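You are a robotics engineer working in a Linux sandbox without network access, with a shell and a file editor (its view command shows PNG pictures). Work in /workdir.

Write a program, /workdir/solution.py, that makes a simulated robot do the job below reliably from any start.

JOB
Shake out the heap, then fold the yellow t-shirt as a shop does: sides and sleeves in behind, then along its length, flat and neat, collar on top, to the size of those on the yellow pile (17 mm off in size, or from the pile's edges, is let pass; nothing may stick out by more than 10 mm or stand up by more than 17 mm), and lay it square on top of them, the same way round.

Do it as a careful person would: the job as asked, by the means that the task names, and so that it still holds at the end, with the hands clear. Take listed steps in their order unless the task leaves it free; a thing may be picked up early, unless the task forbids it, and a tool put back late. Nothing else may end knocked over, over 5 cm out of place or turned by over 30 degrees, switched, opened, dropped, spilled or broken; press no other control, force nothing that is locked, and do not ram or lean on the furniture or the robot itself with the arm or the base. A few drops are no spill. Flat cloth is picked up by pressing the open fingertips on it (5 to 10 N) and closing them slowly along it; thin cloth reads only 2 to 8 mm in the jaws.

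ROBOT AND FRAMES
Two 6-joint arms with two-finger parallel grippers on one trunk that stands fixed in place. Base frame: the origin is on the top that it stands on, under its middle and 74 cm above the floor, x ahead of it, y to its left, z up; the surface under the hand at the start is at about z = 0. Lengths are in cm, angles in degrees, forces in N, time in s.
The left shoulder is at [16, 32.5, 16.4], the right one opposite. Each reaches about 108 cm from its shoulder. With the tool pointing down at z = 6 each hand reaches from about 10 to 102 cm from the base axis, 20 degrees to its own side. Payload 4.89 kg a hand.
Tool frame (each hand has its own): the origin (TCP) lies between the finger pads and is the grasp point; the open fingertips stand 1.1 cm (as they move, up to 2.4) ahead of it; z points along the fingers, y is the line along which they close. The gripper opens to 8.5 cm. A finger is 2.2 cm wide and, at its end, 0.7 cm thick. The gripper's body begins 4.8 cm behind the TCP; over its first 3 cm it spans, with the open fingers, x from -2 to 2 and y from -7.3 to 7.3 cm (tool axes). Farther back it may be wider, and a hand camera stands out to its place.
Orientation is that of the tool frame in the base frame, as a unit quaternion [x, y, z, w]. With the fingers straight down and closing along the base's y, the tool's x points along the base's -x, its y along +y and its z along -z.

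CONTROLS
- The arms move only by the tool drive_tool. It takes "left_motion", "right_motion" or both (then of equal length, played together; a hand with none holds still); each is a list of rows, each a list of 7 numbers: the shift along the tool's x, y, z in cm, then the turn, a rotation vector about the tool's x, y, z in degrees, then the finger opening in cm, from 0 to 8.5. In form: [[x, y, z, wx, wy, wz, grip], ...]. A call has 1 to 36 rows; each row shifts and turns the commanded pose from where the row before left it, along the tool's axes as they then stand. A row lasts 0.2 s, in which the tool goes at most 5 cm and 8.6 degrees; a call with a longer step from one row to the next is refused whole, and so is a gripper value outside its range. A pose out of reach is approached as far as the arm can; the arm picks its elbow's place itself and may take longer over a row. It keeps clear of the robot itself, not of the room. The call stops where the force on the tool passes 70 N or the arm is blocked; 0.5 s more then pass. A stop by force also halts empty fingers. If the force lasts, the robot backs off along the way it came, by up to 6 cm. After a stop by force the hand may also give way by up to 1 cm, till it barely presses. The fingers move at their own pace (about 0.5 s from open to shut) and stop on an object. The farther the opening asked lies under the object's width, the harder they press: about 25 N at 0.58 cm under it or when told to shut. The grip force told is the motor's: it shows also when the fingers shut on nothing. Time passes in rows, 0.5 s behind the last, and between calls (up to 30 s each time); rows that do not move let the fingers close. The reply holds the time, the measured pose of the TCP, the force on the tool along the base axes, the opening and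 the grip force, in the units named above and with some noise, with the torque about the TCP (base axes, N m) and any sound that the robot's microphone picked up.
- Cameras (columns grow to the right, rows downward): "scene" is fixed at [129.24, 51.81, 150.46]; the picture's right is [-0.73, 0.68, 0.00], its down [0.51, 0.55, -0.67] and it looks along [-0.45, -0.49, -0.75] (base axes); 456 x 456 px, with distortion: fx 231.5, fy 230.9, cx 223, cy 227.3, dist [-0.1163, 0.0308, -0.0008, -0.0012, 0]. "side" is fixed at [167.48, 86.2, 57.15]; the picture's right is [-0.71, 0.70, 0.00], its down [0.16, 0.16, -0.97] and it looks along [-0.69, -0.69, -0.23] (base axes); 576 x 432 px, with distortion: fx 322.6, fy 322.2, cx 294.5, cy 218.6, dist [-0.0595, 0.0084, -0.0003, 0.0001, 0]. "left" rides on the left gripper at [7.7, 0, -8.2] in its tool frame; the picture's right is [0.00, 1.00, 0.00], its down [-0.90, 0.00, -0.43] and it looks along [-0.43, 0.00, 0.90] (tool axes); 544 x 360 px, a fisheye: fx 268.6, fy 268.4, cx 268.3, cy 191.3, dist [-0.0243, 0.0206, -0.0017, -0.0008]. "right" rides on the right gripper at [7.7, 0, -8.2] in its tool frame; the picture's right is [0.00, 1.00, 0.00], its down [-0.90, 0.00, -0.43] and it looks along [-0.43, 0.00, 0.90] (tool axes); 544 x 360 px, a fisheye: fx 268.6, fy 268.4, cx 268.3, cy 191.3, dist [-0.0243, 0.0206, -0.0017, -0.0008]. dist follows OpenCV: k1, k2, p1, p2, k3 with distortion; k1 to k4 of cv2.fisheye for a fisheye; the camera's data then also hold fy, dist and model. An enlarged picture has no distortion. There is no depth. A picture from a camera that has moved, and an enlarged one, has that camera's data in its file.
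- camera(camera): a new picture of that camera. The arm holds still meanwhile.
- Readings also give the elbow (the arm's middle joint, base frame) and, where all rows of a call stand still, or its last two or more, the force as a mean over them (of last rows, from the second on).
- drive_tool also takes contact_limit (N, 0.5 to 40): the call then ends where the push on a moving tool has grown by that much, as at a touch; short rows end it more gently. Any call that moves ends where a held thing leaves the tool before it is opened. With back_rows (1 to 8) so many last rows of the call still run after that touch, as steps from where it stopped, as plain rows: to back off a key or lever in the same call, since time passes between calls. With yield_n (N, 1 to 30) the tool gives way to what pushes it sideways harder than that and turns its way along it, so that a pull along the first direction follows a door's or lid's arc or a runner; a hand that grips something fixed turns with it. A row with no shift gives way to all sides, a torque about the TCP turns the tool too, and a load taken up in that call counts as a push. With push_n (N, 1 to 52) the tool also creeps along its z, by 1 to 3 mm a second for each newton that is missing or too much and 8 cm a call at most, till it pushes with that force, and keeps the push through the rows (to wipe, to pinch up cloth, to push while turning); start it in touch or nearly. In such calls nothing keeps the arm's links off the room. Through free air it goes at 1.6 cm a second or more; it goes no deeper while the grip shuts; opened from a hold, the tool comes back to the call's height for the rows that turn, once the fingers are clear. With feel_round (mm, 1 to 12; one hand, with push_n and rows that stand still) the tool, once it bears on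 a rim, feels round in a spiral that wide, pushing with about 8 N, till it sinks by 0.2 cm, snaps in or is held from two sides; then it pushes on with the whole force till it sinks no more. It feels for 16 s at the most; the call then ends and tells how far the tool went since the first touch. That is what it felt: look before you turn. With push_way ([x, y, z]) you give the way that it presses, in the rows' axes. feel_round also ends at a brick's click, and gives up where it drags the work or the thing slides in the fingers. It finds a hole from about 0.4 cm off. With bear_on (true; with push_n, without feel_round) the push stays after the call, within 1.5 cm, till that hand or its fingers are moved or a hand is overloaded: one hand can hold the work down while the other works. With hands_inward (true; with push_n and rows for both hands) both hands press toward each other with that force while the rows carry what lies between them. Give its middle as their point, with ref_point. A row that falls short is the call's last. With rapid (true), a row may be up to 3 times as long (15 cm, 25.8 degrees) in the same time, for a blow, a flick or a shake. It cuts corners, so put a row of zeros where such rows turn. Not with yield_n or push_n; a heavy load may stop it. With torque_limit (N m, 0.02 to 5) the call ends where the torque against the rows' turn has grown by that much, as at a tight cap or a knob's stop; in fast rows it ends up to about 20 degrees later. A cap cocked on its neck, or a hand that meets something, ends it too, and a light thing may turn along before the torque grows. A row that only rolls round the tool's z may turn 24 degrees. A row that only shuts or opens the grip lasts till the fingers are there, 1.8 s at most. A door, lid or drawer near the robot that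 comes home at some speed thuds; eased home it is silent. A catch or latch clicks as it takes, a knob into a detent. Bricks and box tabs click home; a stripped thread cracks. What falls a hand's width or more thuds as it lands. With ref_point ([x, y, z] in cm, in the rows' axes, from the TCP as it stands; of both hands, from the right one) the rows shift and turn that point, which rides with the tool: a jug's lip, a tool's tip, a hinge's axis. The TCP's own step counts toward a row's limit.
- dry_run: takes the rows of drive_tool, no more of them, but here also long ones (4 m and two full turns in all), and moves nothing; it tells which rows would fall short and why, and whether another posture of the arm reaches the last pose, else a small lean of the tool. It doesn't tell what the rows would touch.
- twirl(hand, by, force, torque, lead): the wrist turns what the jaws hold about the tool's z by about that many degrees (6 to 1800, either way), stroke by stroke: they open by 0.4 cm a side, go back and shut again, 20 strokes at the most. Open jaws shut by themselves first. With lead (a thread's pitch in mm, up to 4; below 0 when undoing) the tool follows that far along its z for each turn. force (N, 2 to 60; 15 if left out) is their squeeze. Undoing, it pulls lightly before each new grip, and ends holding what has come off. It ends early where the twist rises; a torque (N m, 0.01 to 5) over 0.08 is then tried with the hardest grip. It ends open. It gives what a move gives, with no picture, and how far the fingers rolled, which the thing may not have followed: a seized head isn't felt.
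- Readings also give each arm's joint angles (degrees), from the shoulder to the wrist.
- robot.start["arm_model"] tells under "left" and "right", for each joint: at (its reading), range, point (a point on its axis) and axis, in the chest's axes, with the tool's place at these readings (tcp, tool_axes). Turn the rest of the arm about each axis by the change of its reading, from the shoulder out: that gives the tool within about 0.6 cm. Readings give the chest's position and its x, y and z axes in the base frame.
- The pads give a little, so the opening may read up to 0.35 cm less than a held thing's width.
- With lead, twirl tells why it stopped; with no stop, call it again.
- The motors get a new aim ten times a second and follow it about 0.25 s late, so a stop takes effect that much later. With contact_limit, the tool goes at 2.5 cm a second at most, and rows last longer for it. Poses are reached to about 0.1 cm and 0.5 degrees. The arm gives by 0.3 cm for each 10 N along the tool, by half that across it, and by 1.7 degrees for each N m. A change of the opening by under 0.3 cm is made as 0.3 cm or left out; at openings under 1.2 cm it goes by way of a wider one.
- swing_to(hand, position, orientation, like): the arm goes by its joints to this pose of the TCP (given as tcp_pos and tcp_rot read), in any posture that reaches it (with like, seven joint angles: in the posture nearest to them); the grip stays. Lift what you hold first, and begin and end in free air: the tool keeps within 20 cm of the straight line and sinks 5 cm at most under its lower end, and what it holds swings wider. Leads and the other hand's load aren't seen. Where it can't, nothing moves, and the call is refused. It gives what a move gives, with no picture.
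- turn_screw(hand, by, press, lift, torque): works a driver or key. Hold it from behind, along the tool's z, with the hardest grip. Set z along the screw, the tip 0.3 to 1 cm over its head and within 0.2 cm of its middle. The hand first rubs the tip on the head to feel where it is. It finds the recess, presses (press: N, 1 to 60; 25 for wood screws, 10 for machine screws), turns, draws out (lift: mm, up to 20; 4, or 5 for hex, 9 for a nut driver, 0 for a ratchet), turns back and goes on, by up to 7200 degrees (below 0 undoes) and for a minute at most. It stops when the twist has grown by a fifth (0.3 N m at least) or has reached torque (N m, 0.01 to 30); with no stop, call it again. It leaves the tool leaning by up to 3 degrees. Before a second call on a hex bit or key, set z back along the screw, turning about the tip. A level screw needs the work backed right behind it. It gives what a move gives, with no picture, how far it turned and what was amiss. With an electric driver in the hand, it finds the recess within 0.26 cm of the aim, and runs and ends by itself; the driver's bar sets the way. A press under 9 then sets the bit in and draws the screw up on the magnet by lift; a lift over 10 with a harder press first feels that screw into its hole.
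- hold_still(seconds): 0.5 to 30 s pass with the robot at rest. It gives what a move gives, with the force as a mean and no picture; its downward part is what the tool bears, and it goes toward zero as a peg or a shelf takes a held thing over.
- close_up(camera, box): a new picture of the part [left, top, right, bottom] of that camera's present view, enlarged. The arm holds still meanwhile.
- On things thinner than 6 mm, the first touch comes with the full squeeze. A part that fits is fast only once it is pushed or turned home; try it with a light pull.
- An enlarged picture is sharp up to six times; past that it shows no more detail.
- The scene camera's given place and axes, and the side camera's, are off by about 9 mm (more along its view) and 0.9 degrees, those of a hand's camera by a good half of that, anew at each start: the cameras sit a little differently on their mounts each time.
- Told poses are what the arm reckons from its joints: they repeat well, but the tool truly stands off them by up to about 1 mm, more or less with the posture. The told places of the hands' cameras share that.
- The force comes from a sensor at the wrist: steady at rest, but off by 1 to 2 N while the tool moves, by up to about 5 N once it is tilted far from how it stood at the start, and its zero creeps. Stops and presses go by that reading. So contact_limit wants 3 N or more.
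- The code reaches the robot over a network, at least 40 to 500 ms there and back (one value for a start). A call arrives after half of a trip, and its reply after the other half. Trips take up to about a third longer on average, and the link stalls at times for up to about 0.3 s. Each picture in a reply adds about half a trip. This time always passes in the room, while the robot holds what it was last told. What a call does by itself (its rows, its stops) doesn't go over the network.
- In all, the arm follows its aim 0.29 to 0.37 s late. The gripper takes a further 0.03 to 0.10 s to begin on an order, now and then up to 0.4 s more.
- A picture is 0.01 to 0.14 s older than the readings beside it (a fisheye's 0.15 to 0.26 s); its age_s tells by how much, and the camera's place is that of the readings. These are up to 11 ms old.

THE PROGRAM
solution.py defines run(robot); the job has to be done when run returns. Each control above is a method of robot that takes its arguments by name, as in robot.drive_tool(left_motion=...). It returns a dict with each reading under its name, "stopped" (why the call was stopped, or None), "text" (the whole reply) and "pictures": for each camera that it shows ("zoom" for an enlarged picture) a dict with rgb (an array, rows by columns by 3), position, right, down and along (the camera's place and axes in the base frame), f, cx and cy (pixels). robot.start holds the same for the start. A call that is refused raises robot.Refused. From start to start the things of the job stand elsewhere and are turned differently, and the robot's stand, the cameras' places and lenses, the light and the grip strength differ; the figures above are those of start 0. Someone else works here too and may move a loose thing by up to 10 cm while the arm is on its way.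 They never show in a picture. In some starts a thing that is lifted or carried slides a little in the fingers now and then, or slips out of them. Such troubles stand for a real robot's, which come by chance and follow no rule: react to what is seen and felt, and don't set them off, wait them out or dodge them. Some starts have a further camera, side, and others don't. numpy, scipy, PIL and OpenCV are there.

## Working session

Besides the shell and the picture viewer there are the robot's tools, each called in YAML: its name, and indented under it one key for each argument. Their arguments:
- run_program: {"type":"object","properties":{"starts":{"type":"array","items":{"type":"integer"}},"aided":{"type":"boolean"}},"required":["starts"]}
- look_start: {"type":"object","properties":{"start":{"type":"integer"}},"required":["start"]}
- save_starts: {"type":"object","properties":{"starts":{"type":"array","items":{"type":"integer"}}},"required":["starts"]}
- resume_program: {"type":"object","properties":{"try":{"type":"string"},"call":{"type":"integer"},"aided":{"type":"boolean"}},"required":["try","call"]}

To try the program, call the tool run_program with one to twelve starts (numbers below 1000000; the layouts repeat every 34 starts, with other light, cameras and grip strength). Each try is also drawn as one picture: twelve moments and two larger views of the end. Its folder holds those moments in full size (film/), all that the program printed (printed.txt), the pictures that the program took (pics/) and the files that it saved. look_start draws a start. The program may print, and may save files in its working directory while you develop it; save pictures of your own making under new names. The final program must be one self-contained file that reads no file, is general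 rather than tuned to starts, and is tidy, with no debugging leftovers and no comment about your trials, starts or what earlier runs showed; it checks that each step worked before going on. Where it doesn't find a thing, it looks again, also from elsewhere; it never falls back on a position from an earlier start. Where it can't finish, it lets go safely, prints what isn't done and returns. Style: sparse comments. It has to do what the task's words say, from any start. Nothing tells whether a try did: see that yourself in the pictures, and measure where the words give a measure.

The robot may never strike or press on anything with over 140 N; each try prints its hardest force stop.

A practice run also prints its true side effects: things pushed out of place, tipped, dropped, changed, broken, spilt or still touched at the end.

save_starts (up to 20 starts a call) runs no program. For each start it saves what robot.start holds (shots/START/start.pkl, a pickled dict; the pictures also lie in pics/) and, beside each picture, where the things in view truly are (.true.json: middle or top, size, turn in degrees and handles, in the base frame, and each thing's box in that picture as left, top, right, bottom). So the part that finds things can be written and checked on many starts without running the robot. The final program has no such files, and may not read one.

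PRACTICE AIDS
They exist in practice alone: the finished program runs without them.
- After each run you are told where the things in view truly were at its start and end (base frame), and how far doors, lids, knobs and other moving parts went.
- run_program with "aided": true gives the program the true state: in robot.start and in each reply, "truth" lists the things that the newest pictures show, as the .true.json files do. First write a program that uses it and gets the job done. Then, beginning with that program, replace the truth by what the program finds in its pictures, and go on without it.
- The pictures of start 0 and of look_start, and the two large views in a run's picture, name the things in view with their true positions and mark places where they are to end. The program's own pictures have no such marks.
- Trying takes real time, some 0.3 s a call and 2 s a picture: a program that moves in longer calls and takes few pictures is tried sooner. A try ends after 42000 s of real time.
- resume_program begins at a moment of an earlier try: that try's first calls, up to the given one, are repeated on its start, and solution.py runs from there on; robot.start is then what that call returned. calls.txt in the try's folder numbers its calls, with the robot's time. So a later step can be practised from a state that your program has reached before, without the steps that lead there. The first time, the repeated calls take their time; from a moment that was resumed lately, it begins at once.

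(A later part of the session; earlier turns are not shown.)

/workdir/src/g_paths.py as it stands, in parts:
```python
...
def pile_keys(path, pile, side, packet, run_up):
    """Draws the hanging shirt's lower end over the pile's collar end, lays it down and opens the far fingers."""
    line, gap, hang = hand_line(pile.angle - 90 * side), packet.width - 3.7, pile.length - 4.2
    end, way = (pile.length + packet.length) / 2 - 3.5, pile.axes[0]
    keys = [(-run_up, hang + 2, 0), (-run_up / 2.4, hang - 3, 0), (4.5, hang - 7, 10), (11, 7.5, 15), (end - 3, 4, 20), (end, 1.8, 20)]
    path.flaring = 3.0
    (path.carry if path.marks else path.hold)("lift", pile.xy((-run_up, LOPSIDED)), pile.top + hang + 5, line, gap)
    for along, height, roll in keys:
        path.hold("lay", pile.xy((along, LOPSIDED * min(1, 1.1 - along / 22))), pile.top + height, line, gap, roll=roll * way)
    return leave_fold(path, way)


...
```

```bash
cd /workdir; sed -i 's/    path.flaring = 3.0/    path.flaring = 5.0/' src/g_paths.py; tools/build.sh; cat /tmp/lay2.py; export OMP_NUM_THREADS=1; (timeout 560 python /tmp/lay2.py 28 > /tmp/l28.txt 2>&1 &) ; (timeout 560 python /tmp/lay2.py 32 > /tmp/l32.txt 2>&1 &); cat src/a_head.py src/b_kin.py src/c_rig.py src/dev.py
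```

```text
exec(open('/workdir/tools/scn.py').read())
log=lambda *a:print(*a,flush=True)
for s in map(int,sys.argv[1:]):
    rig,sc,T=scene_of(s); t=time.time(); print('==',s)
    try: L=Layout(Planner(rig,sc))
    except Trouble as e: print(e)
    print('time',time.time()-t,flush=True)
"""Shakes out a heaped t-shirt, folds it as a shop does and lays it on the pile. Lengths are in cm."""
import itertools
import math

import cv2
import numpy as np
from scipy import ndimage
from scipy.optimize import least_squares
from scipy.spatial import cKDTree
from scipy.spatial.transform import Rotation

HANDS = ("left", "right")
UP = np.array([0.0, 0.0, 1.0])


def unit(v):
    v = np.asarray(v, float)
    return v / np.maximum(np.linalg.norm(v, axis=-1, keepdims=True), 1e-9)


def dist(a, b):
    return float(np.linalg.norm(np.asarray(a, float) - b))


def heading(deg):
    return np.array([math.cos(math.radians(deg)), math.sin(math.radians(deg))])


def bearing(v):
    return math.degrees(math.atan2(v[1], v[0]))


def wrap(deg):
    return (deg + 180.0) % 360.0 - 180.0


def perp(v):
    return np.array([-v[1], v[0]])


def at(xy, z):
    return np.array([xy[0], xy[1], z], float)


def tool(yaw, lean=(0.0, 0.0)):
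    """Fingers down, the camera looking along yaw; lean (degrees along x, y) tips the wrist that way."""
    upright = Rotation.from_euler("z", yaw, degrees=True).as_matrix() @ np.diag([-1.0, 1.0, -1.0])
    return Rotation.from_rotvec([-lean[1], lean[0], 0.0], degrees=True).as_matrix() @ upright


# ---------------------------------------------------------------- arm geometry

UPPER, FORE, OFFSET, WRIST, FLANGE = 42.5, 39.2, 13.4, 10.0, 24.2
MAST = np.array([[[0, 0, 0], [0, 0, 6]], [[-7, 0, 10], [4, 0, 10]], [[0, 0, 8], [-15, 0, 78]],
                 [[-13, 0, 78], [-13, 0, 90]]], float)
MAST_RADII, MAST_X = np.array([5.5, 4.5, 2.5, 6.0]), -8.0
MAST_SLACK = np.array([0.5, 0.5, 1.0, 1.5, 2.0, 2.5, 2.5, 2.5, 2.5])
LINK_RADII = np.array([7.5, 7.5, 5.5, 6.0, 4.5, 4.2, 4.2, 4.2, 2.2, 2.5, 1.5])


def segment_gaps(a, b):
    """Distances between the segments a (..., m, 2, dim) and b (..., n, 2, dim), as (..., m, n)."""
    a, b = (np.moveaxis(x, (-2, -1), (0, 1)).astype(np.float32, order="C") for x in (a[..., :, None, :, :], b[..., None, :, :, :]))
    u, v, w = a[1] - a[0], b[1] - b[0], [p - q for p, q in zip(a[0], b[0])]
    uu, vv, uv, uw, vw = (sum(p * q for p, q in zip(x, y)) for x, y in ((u, u), (v, v), (u, v), (u, w), (v, w)))
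    s = np.clip((uv * vw - vv * uw) / np.maximum(uu * vv - uv * uv, 1e-3), 0, 1)
    t = np.clip((uv * s + vw) / (vv + 1e-6), 0, 1)
    s = np.clip((uv * t - uw) / (uu + 1e-6), 0, 1)
    return np.sqrt(sum((z + s * x - t * y) ** 2 for x, y, z in zip(u, v, w)))


class Arm:
    """Closed-form posture (elbow up) of one arm, with its links as capsules."""

    def __init__(self, start, hand):
        model = start["arm_model"][hand]
        self.base = np.array(model["point"][0]) + start["chest position"]
        self.side = model["axis"][0][2]
        self.limits = np.delete(np.array(model["range"]), 2, axis=0)

    def solve(self, pos, rot):
        """For arrays of poses: the joint angles, the links, and the room (cm) left by the arm's own limits."""
        x, y, z = rot[..., 0], rot[..., 1], rot[..., 2]
        wrist = pos - FLANGE * z
        d = wrist - self.base
        radius = np.hypot(d[..., 0], d[..., 1])
        az = np.arctan2(d[..., 1], d[..., 0]) - self.side * np.arcsin(np.minimum(OFFSET / (radius + 1e-9), 1))
        out = np.stack([np.cos(az), np.sin(az), 0 * az], -1)
        across = self.side * np.cross(UP, out)
        axis5 = self.side * unit(np.cross(z, across))
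        elbow_end = d - WRIST * axis5
        r, h = (elbow_end * out).sum(-1), elbow_end[..., 2]
        span = np.hypot(r, h)
        bend = np.arccos(np.clip((span ** 2 - UPPER ** 2 - FORE ** 2) / (2 * UPPER * FORE), -1, 1))
        lift = np.arctan2(r, h) - np.arctan2(FORE * np.sin(bend), UPPER + FORE * np.cos(bend))
        joints = np.degrees(np.stack([
            self.side * ((az + np.pi) % (2 * np.pi) - np.pi), lift, bend,
            lift + bend + np.arctan2(axis5[..., 2], (axis5 * out).sum(-1)),
            np.arccos(np.clip((z * across).sum(-1), -1, 1)),
            self.side * np.arctan2((axis5 * y).sum(-1), -(axis5 * x).sum(-1))], -1))
        base = self.base + 0 * pos
        elbow = base + UPPER * (np.sin(lift)[..., None] * out + np.cos(lift)[..., None] * UP)
        knuckle = wrist - WRIST * axis5
        lens = pos + 7.7 * x - 9.0 * z
        links = np.stack([np.stack(ends, -2) for ends in (
            (base - 16 * UP, base + UP), (base, base + 15 * across), (base + 13.8 * across, elbow + 13.8 * across),
            (elbow + 15 * across, elbow + across), (elbow + 0.7 * across, knuckle - 12.7 * across),
            (knuckle - 14 * across, knuckle), (knuckle - 1.5 * axis5, wrist), (wrist - 1.5 * z, pos - 10 * z),
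            (lens - 2 * y, lens + 2 * y), (pos - 6 * z - 4.5 * y, pos - 6 * z + 4.5 * y), (pos - 4 * z, pos + z))], -3)
        joint_room = np.minimum(joints - self.limits[:, 0], self.limits[:, 1] - joints)
        joint_room[..., 4] = np.minimum(joints[..., 4], 180 - joints[..., 4]) - 15
        own = segment_gaps(links[..., :3, :, :], links[..., 5:, :, :]) - LINK_RADII[:3, None] - LINK_RADII[5:]
        hand = segment_gaps(links[..., 4:5, :, :], links[..., 8:, :, :]) - LINK_RADII[4] - LINK_RADII[8:]
        mast = segment_gaps(MAST, links[..., 2:, :, :]) - MAST_RADII[:, None] - LINK_RADII[2:] + MAST_SLACK
        room = np.minimum.reduce([joint_room.min(-1) / 2, UPPER + FORE - span, radius - OFFSET - 3,
                                  own.min((-1, -2)), hand.min((-1, -2)), mast.min((-1, -2))])
        return joints, links, room


def arms_gap(links_a, links_b):
    return (segment_gaps(links_a, links_b) - LINK_RADII[:, None] - LINK_RADII).min((-1, -2))


def arms_gaps(links_a, links_b, far=6.5):
    """The gap for each of one arm's postures with each of the other's; wide gaps are not worked out."""
    means = [links.mean(0) for links in (links_a, links_b)]
    spread = [np.linalg.norm(links - mean, axis=-1).max((0, 2)) + LINK_RADII for links, mean in zip((links_a, links_b), means)]
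    m, n = np.nonzero(segment_gaps(*means) - spread[0][:, None] - spread[1] < far)
    gaps = segment_gaps(links_a.swapaxes(0, 1)[m], links_b.swapaxes(0, 1)[n])
    return (gaps - (LINK_RADII[m] + LINK_RADII[n])[:, None, None]).min(0, initial=far)


# ---------------------------------------------------------------- motion

FLOOR = 17.0
SCALES = np.array([1, 1, 1, 0.2, 0.4, 0.4, 0])


class Trouble(Exception):
    """A step did not work."""


def pose(xy, z, yaw, grip, lean=(0.0, 0.0)):
    """A hand's state: place, yaw, lean along x and y, finger opening."""
    return np.array([xy[0], xy[1], z, yaw, lean[0], lean[1], grip], float)


def changed(state, shift=(0.0, 0.0), z=None, grip=None):
    state = state.copy()
    state[:len(shift)] += shift
    if z is not None:
        state[2] = z
    if grip is not None:
        state[6] = grip
    return state


def rotations(states):
    flat = states.reshape(-1, 7)
    lean = Rotation.from_rotvec(np.stack([-flat[:, 5], flat[:, 4], 0 * flat[:, 0]], -1), degrees=True)
    turn = Rotation.from_euler("z", flat[:, 3], degrees=True)
    return ((lean * turn).as_matrix() * [-1.0, 1.0, -1.0]).reshape(states.shape[:-1] + (3, 3))


def densify(keys, step=4.6, turn=8.0):
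    """Key states (n, 2, 7) of both hands, the first where they stand, to one state a row."""
    steps = np.broadcast_to(step, len(keys) - 1)
    rows = []
    for a, b, length in zip(keys, keys[1:], steps):
        d = b - a
        spin, tilt = np.abs(d[:, 3]), np.hypot(d[:, 4], d[:, 5])
        lean = np.radians(np.maximum(np.hypot(a[:, 4], a[:, 5]), np.hypot(b[:, 4], b[:, 5])))
        count = max(np.linalg.norm(d[:, :3], axis=1).max() / length, np.sqrt(spin ** 2 + tilt ** 2 + spin * tilt * lean).max() / turn, 1)
        count = math.ceil(count - 1e-6)
        rows += [a + d * (k + 1) / count for k in range(count)]
    return np.array(rows)


def shortened(keys, free):
    """The keys after the first, without those that can be skipped."""
    way, k = [], 0
    while k < len(keys) - 1:
        k = next(n for n in range(len(keys) - 1, k, -1) if n == k + 1 or free(keys[k], keys[n]))
        way.append(keys[k])
    return np.array(way)


class Rig:
    """Both arms, driven by states in the base frame."""

    def __init__(self, robot):
        self.robot = robot
        self.arms = [Arm(robot.start, hand) for hand in HANDS]
        self.random = np.random.default_rng(0)
        self.state = np.zeros((2, 7))
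        self.state[:, 6] = [8.5 if robot.start[hand + "_width"] > 1.5 else 0.0 for hand in HANDS]
        self.read(robot.start)

    def read(self, reply):
        self.reply = reply
        for i, hand in enumerate(HANDS):
            rot = Rotation.from_quat(reply[hand + "_tcp_rot"]).as_matrix()
            lean = unit(-rot[:2, 2]) * math.degrees(math.acos(min(1.0, -rot[2, 2])))
            yaw = bearing(-(tool(0, lean) @ tool(0).T).T[:2] @ rot[:, 0])
            joints = reply[hand + "_joint angles"]
            near = self.arms[i].side * (joints[0] - joints[6])
            give = 0.03 * max(0.0, reply[hand + "_wrist_force"][2] - 2.0)
            place = np.array(reply[hand + "_tcp_pos"]) - give * UP
            self.state[i, :6] = [*place, near + wrap(yaw - near), *lean]
        return reply

    def width(self, i):
        return self.reply[HANDS[i] + "_width"]

    def force(self, i):
        return np.array(self.reply[HANDS[i] + "_wrist_force"])

    def unwound(self, i, state):
        """The same state, with the yaw that lies within the wrist's range."""
        joints = self.arms[i].solve(state[:3], rotations(state))[0]
        near = self.arms[i].side * (joints[0] - joints[5])
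        return np.array([*state[:3], near + wrap(state[3] - near), *state[4:]])

    def rooms(self, states):
        """For pairs of states (..., 2, 7): the clearance of the left arm, of the right arm, and between the two."""
        solved = [arm.solve(states[..., i, :3], rotations(states[..., i, :])) for i, arm in enumerate(self.arms)]
        return np.stack([solved[0][2], solved[1][2], arms_gap(solved[0][1], solved[1][1])], -1)

    def room(self, states):
        return self.rooms(states).min(-1)

    def play(self, rows, **options):
        """Sends the states (n, 2, 7) as rows; returns why the robot stopped, or None."""
        states = np.concatenate([self.state[None], rows])
        rots = rotations(states)
        motion = {}
        for i, hand in enumerate(HANDS):
            if np.ptp(states[:, i], axis=0).max() > 1e-6:
                before = rots[:-1, i].transpose(0, 2, 1)
                shifts = np.einsum("nij,nj->ni", before, np.diff(states[:, i, :3], axis=0))
                turns = Rotation.from_matrix(before @ rots[1:, i]).as_rotvec(degrees=True)
                motion[hand + "_motion"] = np.hstack([shifts, turns, np.clip(states[1:, i, 6:], 0, 8.5)])
        for first in range(0, len(rows) if motion else 0, 36):
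            self.read(self.robot.drive_tool(**{k: m[first:first + 36].tolist() for k, m in motion.items()}, **options))
            self.state[:, 6] = rows[first:first + 36][-1, :, 6]
            if self.reply["stopped"]:
                return self.reply["stopped"]
        return None

    def follow(self, keys, step=4.6, turn=8.0, **options):
        return self.play(densify(np.concatenate([self.state[None], keys]), step, turn), **options)

    def settle(self, seconds=0.5):
        self.read(self.robot.hold_still(seconds=seconds))

    def route(self, goal, margin):
        """Key states that take the hands to the goal, clear of the robot and above what lies on the table."""
        ends = np.array([self.state, goal])
        spare = self.rooms(ends) - 0.25

        def free(*keys):
            rows = densify(np.array(keys), 3.0, 6.0)
            away = rows[:, None] - ends
            lowest = np.minimum(FLOOR, (ends[..., 2] + np.linalg.norm(away[..., :2], axis=-1)).min(1))
            far = np.linalg.norm(away * SCALES, axis=-1)
            need = np.minimum(margin, (spare + 0.04 * np.concatenate([far, far.max(-1, keepdims=True)], -1)).min(1))
            return (rows[..., 2] > lowest - 0.1).all() and (self.rooms(rows) >= need).all()

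        def joined(a, b):
            ways = ([a, b], [a, np.array([b[0], a[1]]), b], [a, np.array([a[0], b[1]]), b])
            return next((way for way in ways if free(*way)), None)

        raised, moving = ends.copy(), np.linalg.norm((goal - self.state) * SCALES, axis=-1) > 0.5
        raised[:, moving, 2] = np.maximum(raised[:, moving, 2], FLOOR)
        trees = [[[end, top] if free(end, top) else [end]] for end, top in zip(ends, raised)]
        side, branch = 0, trees[0][0]
        for attempt in range(4000):
            if branch:
                other = min(trees[1 - side], key=lambda way: np.linalg.norm((way[-1] - branch[-1]) * SCALES) * self.random.uniform(1, 2))
                middle = joined(branch[-1], other[-1])
                if middle:
                    return shortened((branch + middle + other[::-1])[::1 - 2 * side], free)
            side = attempt % 2
            branch = trees[side][self.random.integers(len(trees[side]))]
            branch = branch + [self.wander(branch[-1])]
            branch = branch if free(*branch[-2:]) else None
            trees[side] += [branch] if branch else []
        keep("noway", (self.state, goal, margin))  # dev
        raise Trouble("no free way for the arms")

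    def wander(self, states):
        """The states with one hand moved at random, mostly up, toward its own shoulder and toward upright."""
        states, i, size = states.copy(), self.random.integers(2), self.random.choice([4, 10, 20])
        home = self.arms[i].base[:2] - states[i, :2]
        drift = unit(home) * np.clip(np.linalg.norm(home) / 30 - 1, -1, 1)
        states[i, :6] += size * self.random.normal([*drift, 0.4, 0, 0, 0], [1, 1, 0.6, 2, 1, 1])
        states[i, 2] = min(states[i, 2], 55)
        pointing = rotations(states[i])[:2, 2]
        states[i, 4:6] *= 1 - size / 25
        states[i, :2] += self.random.choice([0, FLANGE]) * (rotations(states[i])[:2, 2] - pointing)
        states[i] = self.unwound(i, states[i])
        return states

    def travel(self, left=None, right=None):
        goal = np.array([self.state[i] if s is None else self.unwound(i, s) for i, s in enumerate((left, right))])
        for margin in (3.8, 5.0, 6.0):
            keys = self.route(goal, margin)
            keys[:, :, 6] = goal[:, 6]
            if not self.follow(keys) and np.abs(self.state - goal)[:, :3].max() < 2.0:
                return
            log("SHORT", margin, keys.round(1).tolist(), self.state.round(1).tolist(), self.reply["text"])  # dev
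        raise Trouble("an arm did not get through")


import pickle, time
T0 = time.time()
COUNT = [0]
def keep(name, obj):
    COUNT[0] += 1
    with open("k%03d_%s.pkl" % (COUNT[0], name), "wb") as f: pickle.dump(obj, f)
def log(*a):
    with open("log.txt", "a") as f: print(*a, file=f)
def say(rig, tag):
    L = rig.reply
    log(tag, "t=%.1f real=%.0f" % (L["clock"], time.time() - T0), *[f"{h[0]}:{L[h+'_tcp_pos']} F{L[h+'_wrist_force']} w{L[h+'_width']}" for h in HANDS], L["stopped"] or "")
def tee(rep):
    for t in rep.get("truth", []):
        if t["name"] == "yellow t-shirt": return t
TAG = ["x"]
def tell(rep):
    t = tee(rep)
    if t: log("   ", COUNT[0], TAG[0], t["own_corners"], t["neck"], t["lies_open"], t["top_z"], "real=%.0f" % (time.time() - T0))
class Budget(Exception): pass
def budget():
    if time.time() - T0 > LIMIT[0]: raise Budget()
LIMIT = [3000]
CAMS = {}
KEYS = {(41, 59, 28, 39, 5, 34): 0, (40, 49, 28, 39, 5, 32): 1, (56, 3, 30, 51, -50, 27): 2, (52, 58, 37, 39, 2, 32): 3, (41, 60, 29, 39, 4, 30): 4, (40, 45, 36, 39, 2, 36): 5, (41, 52, 34, 47, 1, 29): 6, (44, 55, 31, 46, 9, 31): 7, (40, 46, 36, 39, 5, 35): 8, (54, 14, 33, 59, -49, 34): 9, (42, 55, 35, 39, 4, 34): 10, (56, 7, 29, 47, -46, 31): 11, (41, 54, 29, 47, 2, 30): 12, (39, 54, 32, 56, 2, 31): 13, (60, 2, 30, 54, -47, 35): 14, (54, 57, 26, 47, 8, 36): 15, (47, 1, 27, 45, -34, 37): 16, (46, 11, 37, 58, -37, 35): 17, (45, 61, 30, 38, 7, 37): 18, (55, 10, 28, 48, -36, 35): 19, (44, 56, 30, 39, 5, 33): 20, (55, 11, 27, 56, -36, 34): 21, (44, 60, 27, 39, 3, 36): 22, (37, 55, 27, 39, 2, 35): 23, (45, 52, 28, 39, 3, 36): 24, (55, 10, 32, 60, -51, 34): 25, (42, 58, 34, 47, 3, 32): 26, (46, 62, 29, 47, 1, 27): 27, (42, 60, 31, 46, 9, 30): 28, (56, 6, 37, 55, -33, 35): 29, (44, 51, 28, 39, 5, 37):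 30, (47, 63, 29, 39, 3, 35): 31, (52, 56, 35, 39, 0, 36): 32, (39, 52, 32, 47, 9, 32): 33}
def which(robot):
    k = np.array(robot.start['left_tcp_pos'] + robot.start['right_tcp_pos'])
    return min(KEYS.items(), key=lambda e: dist(e[0], k))[1]

VARIANTS = {}
def setup(robot):
    log("start", which(robot))
def snap(rig, point, half, tag):
    if "side" not in rig.robot.start["pictures"] or not hasattr(rig.robot, "dry_run"): return
    v = View(rig.robot.start["pictures"]["side"]); c = v.pixels(point); r = half * v.focal[0] / dist(v.place, point)
    try:
        rep = rig.robot.close_up(camera="side", box=np.clip([c - r, c + r], 0, v.clear.shape[::-1]).round().astype(int).ravel().tolist())
    except rig.robot.Refused as e: return log("snap refused", e)
    keep("side-" + tag, dict(pic=rep["pictures"]["zoom"], truth=rep.get("truth"))); TAG0 = TAG[0]; TAG[0] = tag; tell(rep); TAG[0] = TAG0

def truth_now(rig, tag):
    if not hasattr(rig.robot, "dry_run"): return
    t = tee(rig.robot.camera(camera="scene"))
    if t: log("TRUTH", tag, t["top_z"], t["centre"], t["corners"], t["neck"])
```

```bash
cd /workdir; cat src/d_view.py src/e_hands.py
```

```text
# ---------------------------------------------------------------- pictures

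class View:
    """A picture with its camera's place and lens."""

    def __init__(self, picture, hand=None):
        self.rgb = np.ascontiguousarray(picture["rgb"])
        self.hand = hand
        self.told_place = np.array(picture["position"], float)
        self.told_axes = np.array([picture[k] for k in ("right", "down", "along")], float)
        self.place, self.axes = self.told_place, self.told_axes
        self.focal = np.array([picture["f"], picture.get("fy", picture["f"])])
        self.centre = np.array([picture["cx"], picture["cy"]])
        self.fisheye = picture["dist"] if picture.get("model") == "fisheye" else None
        self.clear = np.ones(self.rgb.shape[:2], np.uint8)

    def remount(self, error):
        """Corrects the told pose by the mount's shift (cm) and turn (degrees), in the camera's axes."""
        self.place = self.told_place + error[:3] @ self.told_axes
        self.axes = Rotation.from_rotvec(error[3:], degrees=True).as_matrix() @ self.told_axes

    def hide(self, links, radii):
        """Marks the pixels that these capsules cover."""
        height, width = self.clear.shape
        rays = self.rays(np.stack(np.meshgrid(np.arange(2, width, 5), np.arange(2, height, 5)), -1))
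        length = np.minimum(self.place[2] / np.maximum(-rays[..., 2:], 1e-3), 200)
        sight = np.stack([self.place + rays, self.place + rays * length], -2)
        free = ((segment_gaps(sight, links) > radii).all(-1) & (rays @ self.axes[2] > 0.5)).astype(np.uint8)
        self.clear = cv2.resize(cv2.erode(free, np.ones((3, 3))), (width, height), interpolation=cv2.INTER_NEAREST)

    def cover(self, corners):
        """Marks the pixels that a box with these corners covers."""
        local = (corners - self.place) @ self.axes.T
        if (local[:, 2] > 5).all():
            cv2.fillConvexPoly(self.clear, hull(self.project(local)).round().astype(np.int32), 0)

    def _bend(self, angle):
        return angle * (1 + sum(k * angle ** (2 * n + 2) for n, k in enumerate(self.fisheye)))

    def pixels(self, points):
        return self.project((np.asarray(points, float) - self.place) @ self.axes.T)

    def project(self, local):
        off = np.maximum(np.hypot(local[..., 0], local[..., 1]), 1e-9)
        angle = np.minimum(np.arctan2(off, local[..., 2]), 1.45)
        scale = (np.tan(angle) if self.fisheye is None else self._bend(angle)) / off
        return self.centre + self.focal * local[..., :2] * scale[..., None]

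    def rays(self, pixels):
        flat = (np.asarray(pixels, float) - self.centre) / self.focal
        off = np.maximum(np.linalg.norm(flat, axis=-1), 1e-9)
        if self.fisheye is None:
            angle = np.arctan(off)
        else:
            angles = np.linspace(0, 1.45, 300)
            angle = np.interp(off, self._bend(angles), angles)
        return np.concatenate([flat * (np.sin(angle) / off)[..., None], np.cos(angle)[..., None]], -1) @ self.axes

    def flat(self, grid, z=0.0):
        """The picture laid on a level plane, and where on it the camera saw anything."""
        uv = self.pixels(grid.points(z)).astype(np.float32)
        return (cv2.remap(self.rgb, uv, None, cv2.INTER_LINEAR, borderMode=cv2.BORDER_REPLICATE),
                cv2.remap(self.clear, uv, None, cv2.INTER_NEAREST) > 0)


class Grid:
    """A square map of the table; its columns run along x and its rows along y."""

    def __init__(self, centre, half, cell):
        self.origin, self.cell, self.size = np.asarray(centre, float)[:2] - half, cell, int(round(2 * half / cell))

    def points(self, z=0.0):
        ticks = np.arange(self.size) * self.cell
        x, y = np.meshgrid(self.origin[0] + ticks, self.origin[1] + ticks)
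        return np.stack([x, y, z + 0 * x], -1)

    def xy(self, cells):
        return self.origin + np.asarray(cells, float) * self.cell

    def cells(self, xy):
        return (np.asarray(xy, float)[..., :2] - self.origin) / self.cell

    def sample(self, image, xy):
        cells = self.cells(xy).reshape(-1, 2)
        values = ndimage.map_coordinates(np.asarray(image, np.float32), cells.T[::-1], order=1, mode="nearest")
        return values.reshape(np.shape(xy)[:-1])

    def fill(self, polygon):
        mask = np.zeros((self.size, self.size), np.uint8)
        return cv2.fillPoly(mask, [np.round(self.cells(polygon) * 16).astype(np.int32)], 1, shift=4) > 0

    def blur(self, image, sigma):
        return cv2.GaussianBlur(np.asarray(image, np.float32), (0, 0), sigma / self.cell)

    def depth(self, mask):
        """The distance to the mask's edge, positive inside."""
        inside, outside = (cv2.distanceTransform(m.astype(np.uint8), cv2.DIST_L2, 5) for m in (mask, ~mask))
        return np.clip(inside - outside - np.where(mask, 0.5, -0.5), -1e3, 1e3) * self.cell

    def grow(self, mask, by):
        return self.depth(mask) > -by

    def close(self, mask, by):
        """Fills gaps up to twice that wide or, below zero, removes parts that thin."""
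        return self.grow(self.grow(mask, by), -by)

    def pieces(self, mask, least):
        """The mask's connected parts of at least that area, the largest first."""
        labels, count = ndimage.label(mask)
        areas = np.bincount(labels.ravel(), minlength=count + 1)[1:] * self.cell ** 2
        return [labels == k + 1 for k in np.argsort(-areas) if areas[k] >= least]

    def outline(self, mask):
        contours = cv2.findContours(mask.astype(np.uint8), cv2.RETR_EXTERNAL, cv2.CHAIN_APPROX_NONE)[0]
        return self.xy(max(contours, key=cv2.contourArea)[:, 0])


def blockers(arms, states, hand):
    """The robot's capsules that can stand in the way of that hand's camera, for states (..., 2, 7)."""
    links, radii = [np.broadcast_to(MAST, states.shape[:-2] + MAST.shape)], [MAST_RADII + 0.5]
    for i, arm in enumerate(arms):
        place, rot = states[..., i, :3], rotations(states[..., i, :])
        count = 7 if i == hand else 9
        links.append(arm.solve(place, rot)[1][..., :count, :, :])
        radii.append(LINK_RADII[:count] + 0.7)
        for side in (1, -1):
            joints = place[..., None, :] + np.array([[0, 4.8, 1.2], [0, 5.6, -3], [0, 4.5, -7.5]]) * [1, side, 1] @ rot.swapaxes(-1, -2)
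            links.append(np.stack([joints[..., :2, :], joints[..., 1:, :]], -3))
            radii.append([1.5, 2.3])
    return np.concatenate(links, -3), np.concatenate(radii)


def grey(rgb):
    return np.log(rgb.astype(np.float32).mean(-1) + 12)


def calibrate(views):
    """The mount errors of both hand cameras, from spots that several views share."""
    grid, sift, found = Grid((20, 0), 95, 0.25), cv2.SIFT_create(1500, contrastThreshold=0.012), []
    for view in views:
        rgb, seen = view.flat(grid)
        keys = sift.detect(cv2.cvtColor(rgb, cv2.COLOR_RGB2GRAY), grid.grow(seen, -2).astype(np.uint8))
        upright = [cv2.KeyPoint(*place, size, 0) for place, size in sorted({(k.pt, k.size) for k in keys if k.size < 14})]
        keys, marks = sift.compute(cv2.cvtColor(rgb, cv2.COLOR_RGB2GRAY), upright)
        spots = grid.xy([k.pt for k in keys] or np.zeros((0, 2))) - 0.25 * grid.cell
        found.append((unit(np.c_[spots, np.zeros(len(spots))] - view.place) @ view.axes.T, marks))
    pairs = []
    for a, b in itertools.combinations(range(len(views)), 2):
        if min(len(found[a][0]), len(found[b][0])) > 2:
            pairs += [(a, b, found[a][0][m.queryIdx], found[b][0][m.trainIdx])
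                      for m, n in cv2.BFMatcher().knnMatch(found[a][1], found[b][1], 2) if m.distance < 0.75 * n.distance]
    if len(pairs) < 30:
        raise Trouble("the pictures share too few spots")
    first, second, ray_a, ray_b = (np.array(column) for column in zip(*pairs))

    def meet(errors):
        for view in views:
            view.remount(errors.reshape(2, 6)[view.hand])
        places, axes = np.array([v.place for v in views]), np.array([v.axes for v in views])
        u, v = np.einsum("ni,nij->nj", ray_a, axes[first]), np.einsum("ni,nij->nj", ray_b, axes[second])
        base, normal = places[second] - places[first], np.cross(u, v)
        reach = (np.cross(base, v) * normal).sum(-1) / ((normal ** 2).sum(-1) + 1e-9)
        return (base * unit(normal)).sum(-1) / np.maximum(reach, 20), places[first, 2] + reach * u[:, 2], reach

    errors = np.zeros(12)
    for gate, level in ((0.035, 0.0), (0.012, 1.2), (0.006, 0.5)):
        miss, height, reach = meet(errors)
        good = (np.abs(miss) < gate) & (reach > 25) & (height > -90)
        on_table = good & (np.abs(height) < level)

        def residuals(errors):
            miss, height, _ = meet(errors)
            return np.r_[miss[good] / 0.002, height[on_table] / 0.3, errors / 0.6]
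        errors = least_squares(residuals, errors, loss="soft_l1").x
    meet(errors)
    log("calibration", len(pairs), good.sum(), on_table.sum(), np.median(np.abs(miss[good])).round(4), errors.round(2))  # dev
    return errors.reshape(2, 6)


# ---------------------------------------------------------------- planning for two hands that hold cloth

REACH = 2.4
LEANS = np.array([(a, b) for a in range(-75, 76, 15) for b in range(-75, 76, 15) if math.hypot(a, b) < 80], float)
NUDGES = np.array(list(itertools.product((-10, -5, 0, 5, 10), repeat=2)), float)
FLIPS = list(itertools.product((0, 180), repeat=2))
TWISTS = list(itertools.product(range(0, 360, 30), repeat=2))


def finger_reach(opening):
    return math.sqrt(32.66 - (opening / 2 - 0.6) ** 2) - 3.3


def fingertips(states):
    return states[..., :3] + REACH * rotations(states)[..., 2]


def touching_corner(states):
    """Where a leaning fingertip meets the table, from its middle, in the tool's axes."""
    return -0.7 * np.tanh(4 * rotations(states)[..., 2, :1]) * [1, 0, 0]


def strain(room):
    return 0.15 * np.maximum(0, 6.5 - room) ** 2 + 40 * np.maximum(0, 3.3 - room)


class Path:
    """Marks for both hands: states whose places are the fingertips' and whose leans are only wished for."""

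    def __init__(self, tilt=(0.0, 0.0)):
        self.marks, self.stages, self.weights, self.tilt, self.parked = [], [], [], tilt, {}
        self.flaring = 0.0  # the cost of tipping a wrist toward the other one, which swings held cloth outward

    def add(self, stage, tips, angle, grip=0.0, roll=(0.0, 0.0), weight=0.25):
        """The hands face each other along the angle, which points from the right one to the left."""
        splay = 12 * heading(angle)
        mark = np.array([[*tips[0], angle - 180, *(roll + splay), grip], [*tips[1], angle, *(roll - splay), grip]])
        last = self.marks[-1] if self.marks else mark
        count = math.ceil(max(np.linalg.norm(mark[:, :3] - last[:, :3], axis=1).max() / 11, 1))
        self.marks += [last + (mark - last) * (k + 1) / count for k in range(count)]
        self.stages += [stage] * count
        self.weights += [0.25] * (count - 1) + [weight]

    def hold(self, stage, centre, z, angle, gap, **options):
        reach = gap / 2 * heading(angle)
        self.add(stage, [at(centre + reach, z), at(centre - reach, z)], angle, **options)

    def carry(self, stage, centre, z, angle, gap):
        """Goes to that hold, turning the line between the hands on the way."""
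        left, right = self.marks[-1][:, :3]
        begin = np.array([*(left + right) / 2, self.marks[-1][1, 3], dist(left, right)])
        change = np.array([*centre, z, angle, gap]) - begin
        count = math.ceil(max(np.linalg.norm(change[:3]) + abs(change[3]) * gap / 115, abs(change[3]) / 2, 1) / 11)
        for share in np.arange(1, count + 1) / count:
            x, y, height, turn, apart = begin + change * [share, share, math.sqrt(share), share, share]
            self.hold(stage, np.array([x, y]), height, turn, apart)


class Plan:
    def __init__(self, cost, states=None, stages=(), twists=None):
        self.cost, self.states, self.stages, self.twists = cost, states, np.array(stages), twists
        self.used, self.outcome = np.array([True, True]), None

    def __getitem__(self, stage):
        return self.states[self.stages == stage].copy()


NO_PLAN = Plan(np.inf)


def cheapest_way(own, moves, pairs):
    """One choice a mark for each hand, at the least sum of their own, moving and shared costs."""
    if not pairs:
        return [np.array(x) for x in zip(*(cheapest_chain(own[i], moves[i]) for i in (0, 1)))]
    total, steps = own[0][0][:, None] + own[1][0] + pairs.get(0, 0), []
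    for k in range(1, len(own[0])):
        first = total[:, None, :] + moves[0][k - 1][:, :, None]
        second = first.min(0)[:, :, None] + moves[1][k - 1][None]
        steps.append((first.argmin(0), second.argmin(1)))
        total = second.min(1) + own[0][k][:, None] + own[1][k] + pairs.get(k, 0)
    chain = [np.unravel_index(total.argmin(), total.shape)]
    for first, second in steps[::-1]:
        right = second[chain[-1]]
        chain.append((first[chain[-1][0], right], right))
    return np.array([total.min()]), np.array(chain[::-1]).T


def cheapest_chain(own, moves):
    total, steps = own[0], []
    for cost, move in zip(own[1:], moves):
        steps.append((total[:, None] + move).argmin(0))
        total = (total[:, None] + move).min(0) + cost
    chain = [total.argmin()]
    for step in steps[::-1]:
        chain.append(step[chain[-1]])
    return total.min(), chain[::-1]


class Planner:
    """Leans and turns the hands along a path so that the arms keep clear of the robot and of the scene."""

    def __init__(self, rig, scene):
        self.rig, self.scene = rig, scene

    def options(self, i, path, twist, leans, caution=0.0, corner=0.0):
        """States, links, costs and costs of moving on, for leans (marks, n, 2) along and across the hand's yaw."""
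        marks = np.array(path.marks)
        own = np.broadcast_to(path.parked.get(i, marks[:, i]), (len(marks), 7))
        states = np.repeat(own[:, None], leans.shape[1], axis=1)
        odd = wrap(2 * twist) / 2
        pinching = np.isin(path.stages, ("above", "pinch"))
        lifted = np.cumsum(~pinching) / (path.stages.count("lift") + 1e-9)
        states[..., 3] += (twist - odd * np.minimum(lifted, 1))[:, None]
        yaw = np.radians(states[..., 3:4])
        states[..., 4:6] = leans * np.cos(yaw) + leans[..., ::-1] * [-1, 1] * np.sin(yaw)
        states[pinching, :, 4:6] += path.tilt
        rots = rotations(states)
        states[..., :3] -= rots @ (REACH * UP + corner)
        skimming = ~pinching & (own[:, 2] < 1.3)
        states[skimming, :, 2] += np.maximum(0, 1.3 * np.linalg.norm(rots[skimming, :, 2, :2], axis=-1) - 0.55)
        joints, links, room = self.rig.arms[i].solve(states[..., :3], rots)
        cost = strain(np.minimum(room - caution, self.scene.headroom(links) + 2.5))
        unwished, facing = states[..., 4:6] - own[:, None, 4:6], np.radians(own[:, 3:4])
        inward = (unwished[..., 0] * np.cos(facing) + unwished[..., 1] * np.sin(facing)) * (1 - 2 * pinching[:, None])
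        cost += np.array(path.weights)[:, None] * (unwished ** 2).sum(-1) / 900 + path.flaring * np.clip(inward / 16 - 0.4, 0, 1) ** 2
        cost += 1e3 * (pinching[:, None] & (leans[..., 1] != 0))
        cost += (15 * (own[:, 2] < 3) * np.maximum(0, 2.5 - MAP.sample(self.scene.apart, own[:, :2])))[:, None]
        tops = np.stack([marks[:, 0, :3], marks[:, :, :3].mean(1), marks[:, 1, :3]], 1)
        curtain = segment_gaps(links[:, :, :4], np.stack([tops, tops * [1, 1, 0]], 2)[:, None]) - LINK_RADII[:4, None]
        cost += 0.1 * np.maximum(0, 3 - curtain.min((-1, -2))) ** 2
        carried = np.isin(path.stages, ("lift", "stretch", "shake", "lay"))
        mast = (segment_gaps(marks[:, None, :, :2], MAST[:3, :, :2]) - MAST_RADII[:3]).min((-1, -2))
        cost += (carried * 3 * np.minimum(0, mast) ** 2)[:, None]
        jumps = np.linalg.norm(leans[:-1, :, None] - leans[1:, None], axis=-1)
        wrapped = np.abs(joints[:-1, :, None, 5] - joints[1:, None, :, 5]) > 180
        moves = (jumps / 40) ** 2 + 1e3 * ((jumps > 22) | wrapped)
        return states, links, cost, moves

    def together(self, sides, bound, caution=0.0):
        pairs = {}
        while True:
            costs, chain = cheapest_way([side[2] for side in sides], [side[3] for side in sides], pairs)
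            if costs.sum() >= bound:
                return np.inf, chain
            links = [side[1][np.arange(len(picks)), picks] for side, picks in zip(sides, chain)]
            tight = [k for k in np.flatnonzero(arms_gap(*links) < 6) if k not in pairs]
            if not tight:
                return costs.sum(), chain
            pairs.update({k: strain(arms_gaps(sides[0][1][k], sides[1][1][k]) - caution) for k in tight})

    def refined(self, path, twists, leans, bound):
        """The cost and the states for the best leans near these that are clear between the marks too."""
        corners = np.zeros((2, 3))
        for caution in (0.0, 0.2, 0.9):
            fine = [self.options(i, path, twists[i], leans[i][:, None] + NUDGES, caution, corners[i]) for i in (0, 1)]
            cost, chain = self.together(fine, bound, caution)
            if cost >= bound:
                break
            states = np.stack([side[0][np.arange(len(picks)), picks] for side, picks in zip(fine, chain)], 1)
            if "pinch" in path.stages:
                states[..., :3] -= np.einsum("khij,hj->khi", rotations(states), touching_corner(states[1]) - corners)
                corners = touching_corner(states[1])
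            if self.rig.room(densify(states)).min() > 2.8:
                return cost, states
            leans = [leans[i] + NUDGES[chain[i]] for i in (0, 1)]
        return np.inf, None

    def plans(self, path, twists, bound):
        """Plans for these turns of the two hands about their own axes, the cheapest first."""
        coarse = np.broadcast_to(LEANS, (len(path.marks), *LEANS.shape))
        sides = [{twist: self.options(i, path, twist, coarse) for twist in {pair[i] for pair in twists}} for i in (0, 1)]
        alone = [{twist: cheapest_chain(*side[2:])[0] for twist, side in choices.items()} for choices in sides]
        extra = {pair: sum(0.5 * abs(heading(t)[1]) + 0.3 * (abs(wrap(t)) > 90) for t in pair) for pair in twists}
        found = []
        for least, pair in sorted((alone[0][pair[0]] + alone[1][pair[1]] + extra[pair], pair) for pair in twists):
            cost, chain = self.together([sides[i][pair[i]] for i in (0, 1)], 2 * bound + 5) if least < 2 * bound else (np.inf, None)
            if cost < np.inf:
                cost, states = self.refined(path, pair, LEANS[chain], bound)
                if cost < bound:
                    found.append(Plan(cost + extra[pair], states, path.stages, pair))
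                    bound = min(bound, cost + 2.0 * (len(twists) > 4))
        return sorted(found, key=lambda plan: plan.cost)

    def fit(self, path, twists=FLIPS, bound=150.0):
        return (self.plans(path, twists, bound) + [NO_PLAN])[0]

    def alone(self, path, i, step=180, bound=150.0):
        """A plan in which that hand follows the path, in any of its turns by that step, while the other one is parked."""
        path.parked = {1 - i: pose(self.rig.arms[1 - i].base[:2] + [36, 0], 28, 0, 8.5)}
        plan = self.fit(path, [(twist, 0)[::1 - 2 * i] for twist in range(0, 360, step)], bound)
        if plan is not NO_PLAN:
            plan.used[1 - i] = False
        return plan
```

```bash
cd /workdir; cat src/f_scene.py src/g_paths.py
```

```text
# ---------------------------------------------------------------- the table and what lies on it

MAP = Grid((15, 0), 100, 0.5)


def find_table(views):
    """The corners of the rectangle whose edges all views agree on."""
    total, count = np.zeros((2, MAP.size, MAP.size), np.float32), np.zeros((MAP.size, MAP.size), np.float32)
    for view in views:
        rgb, seen = view.flat(MAP)
        slopes = np.array(np.gradient(MAP.blur(grey(rgb), 0.5))[::-1])
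        total += seen * slopes / (np.hypot(*slopes) + 0.015)
        count += seen
    edge, known = total / np.maximum(count, 2), count > 0
    ticks, best = np.arange(-120, 120, 0.5), (-np.inf, None)

    def evidence(angle):
        axes = np.array([heading(angle), heading(angle + 90)])
        turned = np.stack(np.meshgrid(ticks, ticks, indexing="ij"), -1) @ axes
        cells = MAP.cells(turned).astype(np.float32)
        x, y, seen = (cv2.remap(layer, cells, None, cv2.INTER_LINEAR) for layer in (*edge, known.astype(np.float32)))
        return axes, [np.abs(x * axes[0, 0] + y * axes[0, 1]), np.abs(x * axes[1, 0] + y * axes[1, 1]).T], [seen, seen.T]

    angles = np.arange(0, 90, 0.5)
    sharpness = [sum(np.sort((layer ** 2).sum(1))[-6:].sum() for layer in evidence(a)[1]) for a in angles]
    axes, layers, seen = evidence(angles[np.argmax(sharpness)])
    lines = []
    for layer in layers:
        profile = (layer ** 2).sum(1)
        peaks = np.flatnonzero(profile == ndimage.maximum_filter1d(profile, 7))
        peaks = peaks[np.argsort(-profile[peaks])]
        lines += [peaks[ticks[peaks] < -2][:6], peaks[ticks[peaks] > 2][:6]]
    sums = [np.cumsum(ndimage.maximum_filter1d(layer, 3, axis=0) - 0.3 * s, axis=1) for layer, s in zip(layers, seen)]
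    for a, b, c, d in itertools.product(*lines):
        score = (sums[0][[a, b], d] - sums[0][[a, b], c]).sum() + (sums[1][[c, d], b] - sums[1][[c, d], a]).sum()
        score -= 0.3 * (b - a + d - c)
        if score > best[0] and min(b - a, d - c) > 100:
            best = (score, ticks[[[a, c], [b, c], [b, d], [a, d]]] @ axes)
    log("table", best[0], best[1].round().tolist())  # dev
    if best[0] < 0:
        raise Trouble("the table's edges were not found")
    return best[1]


def colours(rgb, table):
    """What is yellow and what is red in a picture, told against the bare table in that picture."""
    if table.sum() < 100:
        return np.zeros((2, *table.shape), bool)
    red, green, blue = np.moveaxis(np.log(cv2.GaussianBlur(rgb, (0, 0), 0.8).astype(np.float32) + 8), -1, 0)
    yellow, red = green - blue - 0.8 * (red - green), red - green - 0.3 * (green - blue)
    bare = table & (yellow < np.percentile(yellow[table], 15) + 0.12)
    yellow, red = yellow - np.median(yellow[bare]), red - np.median(red[bare])
    strong = yellow[table & (yellow > 0.16)]
    return yellow > max(0.12, 0.45 * np.median(strong) if len(strong) > 100 else 0.16), red > 0.11


def votes(masks, seen):
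    """For each cell, the share of the views seeing it that put it in the mask."""
    return np.sum(np.array(masks) & seen, axis=0) / np.maximum(np.sum(seen, axis=0), 1)


def hull(points):
    return cv2.convexHull(np.asarray(points, np.float32))[:, 0].astype(float)


def find_things(views, table):
    """The footprints of the yellow things and of all others."""
    yellow, busy, seen = [], [], []
    for view in views:
        rgb, clear = view.flat(MAP, 2.0)
        clear &= MAP.grow(table, -2)
        yellow.append(ndimage.binary_fill_holes(MAP.close(colours(rgb, clear)[0], 1.5)))
        sharp = np.hypot(*np.gradient(grey(rgb))) > 0.06
        busy.append(MAP.blur(sharp & clear, 2.0) > 0.12 * MAP.blur(clear, 2.0))
        seen.append(clear)
    yellow = [MAP.fill(hull(MAP.outline(piece))) for piece in MAP.pieces(MAP.close(votes(yellow, seen) > 0.6, -1), 60)]
    busy = votes(busy, seen) > 0.8
    for piece in yellow:
        busy &= ~MAP.grow(piece, 6)
    others = MAP.pieces(MAP.close(MAP.close(busy, 2), -3), 50)
    return yellow, [MAP.fill(hull(MAP.outline(piece))) for piece in others]


class Frame:
    """Shirt coordinates laid on the table: u runs from the collar to the hem, v across."""

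    def __init__(self, origin, angle):
        self.origin, self.angle = np.asarray(origin, float), angle
        self.axes = np.array([heading(angle), heading(angle + 90)])

    def xy(self, uv):
        return self.origin + np.asarray(uv, float) @ self.axes

    def uv(self, xy):
        return (np.asarray(xy, float) - self.origin) @ self.axes.T


class Box(Frame):
    """A folded shirt's rectangle, with the origin in the middle of its collar end."""

    def __init__(self, centre, angle, length, width, top=0.0):
        super().__init__(centre - length / 2 * heading(angle), angle)
        self.centre, self.length, self.width, self.top = centre, length, width, top

    def narrowed(self, by):
        return Box(self.centre, self.angle, self.length, self.width - by, self.top)

    def outside(self, xy):
        """How far these spots lie beyond its edges."""
        return (np.abs((xy - self.centre) @ self.axes.T) - [self.length / 2, self.width / 2]).max(-1)

    def corners(self, margin=0.0):
        signs = np.array([(1, 1), (-1, 1), (-1, -1), (1, -1)])
        return self.centre + signs * [self.length / 2 + margin, self.width / 2 + margin] @ self.axes


class Scene:
    """The table and what has to be left alone on it."""

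    def __init__(self, rig, table, others, pile):
        self.table, self.others = table, others
        self.feet = [(arm.base[:2], 8.5) for arm in rig.arms] + [(np.zeros(2), 6.0)]
        self.set_pile(pile)

    def set_pile(self, pile):
        self.pile = pile
        things = [(mask, 10.0) for mask in self.others] + [(MAP.fill(pile.corners(1.5)), pile.top)]
        free = self.table.copy()
        self.height = np.zeros(free.shape, np.float32)
        for mask, top in things:
            free &= ~mask
            self.height = np.maximum(self.height, np.clip(top + 1.5 * (MAP.depth(mask) + 1.5), 0, top))
        for centre, radius in self.feet:
            free &= np.linalg.norm(MAP.points()[..., :2] - centre, axis=-1) > radius
        self.free, self.apart = MAP.depth(free), MAP.depth(free | ~self.table)

    def headroom(self, links):
        ends, bulk = links[..., 4:10, :, :], LINK_RADII[4:10] + [4, 1, 1, 0, 0, 0]
        return (ends[..., 2] - bulk[:, None] - MAP.sample(self.height, ends[..., :2])).min((-1, -2))


# ---------------------------------------------------------------- the shirt and the ways it is handled

LENGTH, HALF_WIDTH = 44.0, 15.7
HALF_OUTLINE = [(0, 5.4), (5, 14), (10, 24), (18.3, 19.8), (18, HALF_WIDTH), (LENGTH, HALF_WIDTH)]
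OUTLINE = np.array(HALF_OUTLINE + [(u, -v) for u, v in HALF_OUTLINE[::-1]])
SHOULDER = np.array([(5, 14), (6.5, 16.5), (10, 17.5), (16, 17)])
SLEEVE_GRIP, HEM_GRIP = SIDE_GRIPS = np.array([(10.5, 22.5), (42.5, 14.5)])
SLEEVE_SPAN, HEM_SPAN, DRAWS = 43.0, 28.5, (0, 6, 11)
PATS = [(10.5, 4.5, 4.5), (19.0, 6.6, 3.0)]  # along the pile, across it, finger opening
LOPSIDED = 0.7  # the folded shirt hangs this much toward one side
HANG, LAY_BACK, LAY_CURVE = 45.0, 47.0, [(41, 38), (29, 28), (7, 4.5), (0, 1.0)]


def hand_line(angle):
    """The bearing from the right hand to the left, counted so that turning between two of them never crosses the arms."""
    return 90 + wrap(angle - 90)


def pinch_path(points, z, angle, opening, tilt=(0.0, 0.0)):
    path = Path(tilt)
    path.add("above", [at(point, z + 6) for point in points], angle, opening)
    path.add("pinch", [at(point, z) for point in points], angle, weight=1.5)
    return path


def leave(path, way, opening, wipe):
    tips, angle = path.marks[-1][:, :3], path.marks[-1][1, 3]
    roll = path.marks[-1][:, 4:6].mean(0)
    path.add("open", tips + 0.1 * UP, angle, opening, roll)
    path.add("wipe", tips + wipe, angle, opening, roll)
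    path.add("rise", tips + wipe + at(way, 5), angle, opening, roll)


class Lay:
    """Where hanging cloth is laid out: the hands end at `end`, going along `angle`, the left one on that side."""

    def __init__(self, end, angle, side, cost, hand=None):
        self.end, self.way, self.cost, self.hand = end, heading(angle), cost, hand
        self.side = side  # dev
        self.line = hand_line(angle + 90 * side)
        self.top = end - LAY_BACK * self.way

    def finish(self, path, gap):
        path.hold("stretch", self.top, HANG, self.line, gap)
        path.hold("shake", self.top, HANG - 10, self.line, gap)
        path.hold("shake", self.top, HANG, self.line, gap)
        for back, z in LAY_CURVE:
            path.hold("lay", self.end - back * self.way, z, self.line, gap)
        path.weights[-1] = 1.0
        leave(path, self.way, 1.4, at(3.5 * self.way, -0.2))
        return path

    def path_from(self, points, z, opening, gap):
        line = hand_line(bearing(points[0] - points[1])) if gap else self.line
        path = pinch_path(points, z, line, opening)
        path.add("lift", [at(point, 6 + 3 * z) for point in points], line)
        path.carry("lift", self.top, HANG, self.line, np.clip(gap - 2, 0, max(dist(*points) - 2, 20)))
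        return self.finish(path, gap)


def flap_path(points, feet, line, opening, level, slack, draw=0.0):
    """Takes the cloth at the points over the crease on which the feet lie, after drawing all of it that far out."""
    inward, radius = unit(feet[0] - points[0]), np.linalg.norm(feet - points, axis=1) - opening / 2
    path, feet = pinch_path(points, 0.0, line, opening), feet - draw * inward
    for share in (0.3, 1.0) if draw else ():
        path.add("fold", [at(point - share * draw * inward, 1.2) for point in points], line)
    for turn in (30, 60, 90, 120, 150, 180):
        across, up = heading(turn)
        heights = 0.5 + 0.9 * radius * up + (level - 0.5) * turn / 180
        path.add("fold", np.c_[feet - np.outer(radius * across, inward), heights], line, roll=inward * turn / 5)
    path.weights[-1] = 1.0
    leave(path, inward, slack, at((3 * slack - 1) * inward, 0.0))
    return path


def crease_at(u, width):
    """Where a side is folded for that width; the strip narrows toward the hem, which spreads again when it hangs."""
    return width / 2 + 0.45 - 0.035 * u


def side_fold_path(frame, grips, width, level, order):
    """Takes the sleeve and the hem corner (u, v) over the crease; with order 1 the left hand has the hem."""
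    grips, line = grips[::-order], hand_line(frame.angle + 90 - 90 * order)
    feet = np.c_[grips[:, 0], np.sign(grips[:, 1]) * crease_at(grips[:, 0], width)]
    return flap_path(frame.xy(grips), frame.xy(feet), line, 2.5, np.array([level, 1.5])[::-order], 1.4)


def drag_path(points, line, shift):
    """Draws the cloth along the table by these points."""
    path = pinch_path(points, 0.0, line, 2.5)
    for share, z in ((0.3, 1.5), (1.0, 1.0)):
        path.add("drag", [at(point + share * shift, z) for point in points], line)
    path.weights[-1] = 1.0
    leave(path, unit(shift), 1.4, at(3.5 * unit(shift), -0.2))
    return path


def grips_of(box, u, side):
    """Two spots across a folded shirt, the left hand's on that side, and the line between the hands."""
    across = side * (box.width / 2 - 1.7)
    return box.xy([(u, across), (u, -across)]), hand_line(box.angle + 90 * side)


def hem_fold_path(strip, crease, side, draw, depth):
    strip = strip.narrowed(1.1)
    points, line = grips_of(strip, strip.length - depth, side)
    return flap_path(points, grips_of(strip, crease, side)[0], line, 2.8, 2.2, 1.6, draw)


def fold_pinch_path(packet, points, line):
    return pinch_path(points, 0.4, line, 5.0, 8 * packet.axes[0])


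def leave_fold(path, way):
    tips, line = path.marks[-1][:, :3], path.marks[-1][1, 3]
    path.weights[-1] = 1.0
    for stage, rise in (("open", 0.9), ("rise", 6.2)):
        path.add(stage, tips + at(2.8 * way, rise), line, 6.4, 20 * way)
    return path


def pile_keys(path, pile, side, packet, run_up):
    """Draws the hanging shirt's lower end over the pile's collar end, lays it down and opens the far fingers."""
    line, gap, hang = hand_line(pile.angle - 90 * side), packet.width - 3.7, pile.length - 4.2
    end, way = (pile.length + packet.length) / 2 - 3.5, pile.axes[0]
    keys = [(-run_up, hang + 2, 0), (-run_up / 2.4, hang - 3, 0), (4.5, hang - 7, 10), (11, 7.5, 15), (end - 3, 4, 20), (end, 1.8, 20)]
    path.flaring = 5.0
    (path.carry if path.marks else path.hold)("lift", pile.xy((-run_up, LOPSIDED)), pile.top + hang + 5, line, gap)
    for along, height, roll in keys:
        path.hold("lay", pile.xy((along, LOPSIDED * min(1, 1.1 - along / 22))), pile.top + height, line, gap, roll=roll * way)
    return leave_fold(path, way)


def place_path(packet, pile, side, run_up):
    """Lifts the folded shirt by its fold and takes it to the pile."""
    points, line = grips_of(packet, packet.length - 2.0, side)
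    path, hang = fold_pinch_path(packet, points, line), pile.length - 4.0
    for along, height in ((0.06, 0.14), (0.27, 0.47), (0.46, 0.8), (0.58, 1.1), (0.6, 1.3)):
        path.hold("lift", packet.xy((packet.length - 4 - along * hang, 0)), 1 + height * hang, line, packet.width - 3.7)
    return pile_keys(path, pile, side, packet, run_up)


def pat_path(pile, along, across, opening):
    points = pile.xy([(along, v) for v in across])
    return pinch_path(points, pile.top + 0.7, hand_line(pile.angle + 90 * np.sign(across[0])), opening)


def towed(packet, far, turn):
    """Where the folded shirt trails when the middle of its fold is drawn that far, along a way turned that much."""
    angle = packet.angle + turn * (1 - math.exp(-far / 17))
    fold = packet.xy((packet.length, 0)) + far * heading(packet.angle + turn)
    return Box(fold - packet.length / 2 * heading(angle), angle, packet.length, packet.width)


def tow_path(packet, far, turn):
    path = fold_pinch_path(packet, packet.xy([(packet.length - 2.0, 0)] * 2), packet.angle + 90)
    for share in (0.1, 0.3, 0.6, 1.0):
        box = towed(packet, share * far, turn)
        path.hold("drag", box.xy((box.length - 3.4, 0)), 1.8, box.angle + 90, 0, roll=20 * box.axes[0])
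    return leave_fold(path, box.axes[0])
```

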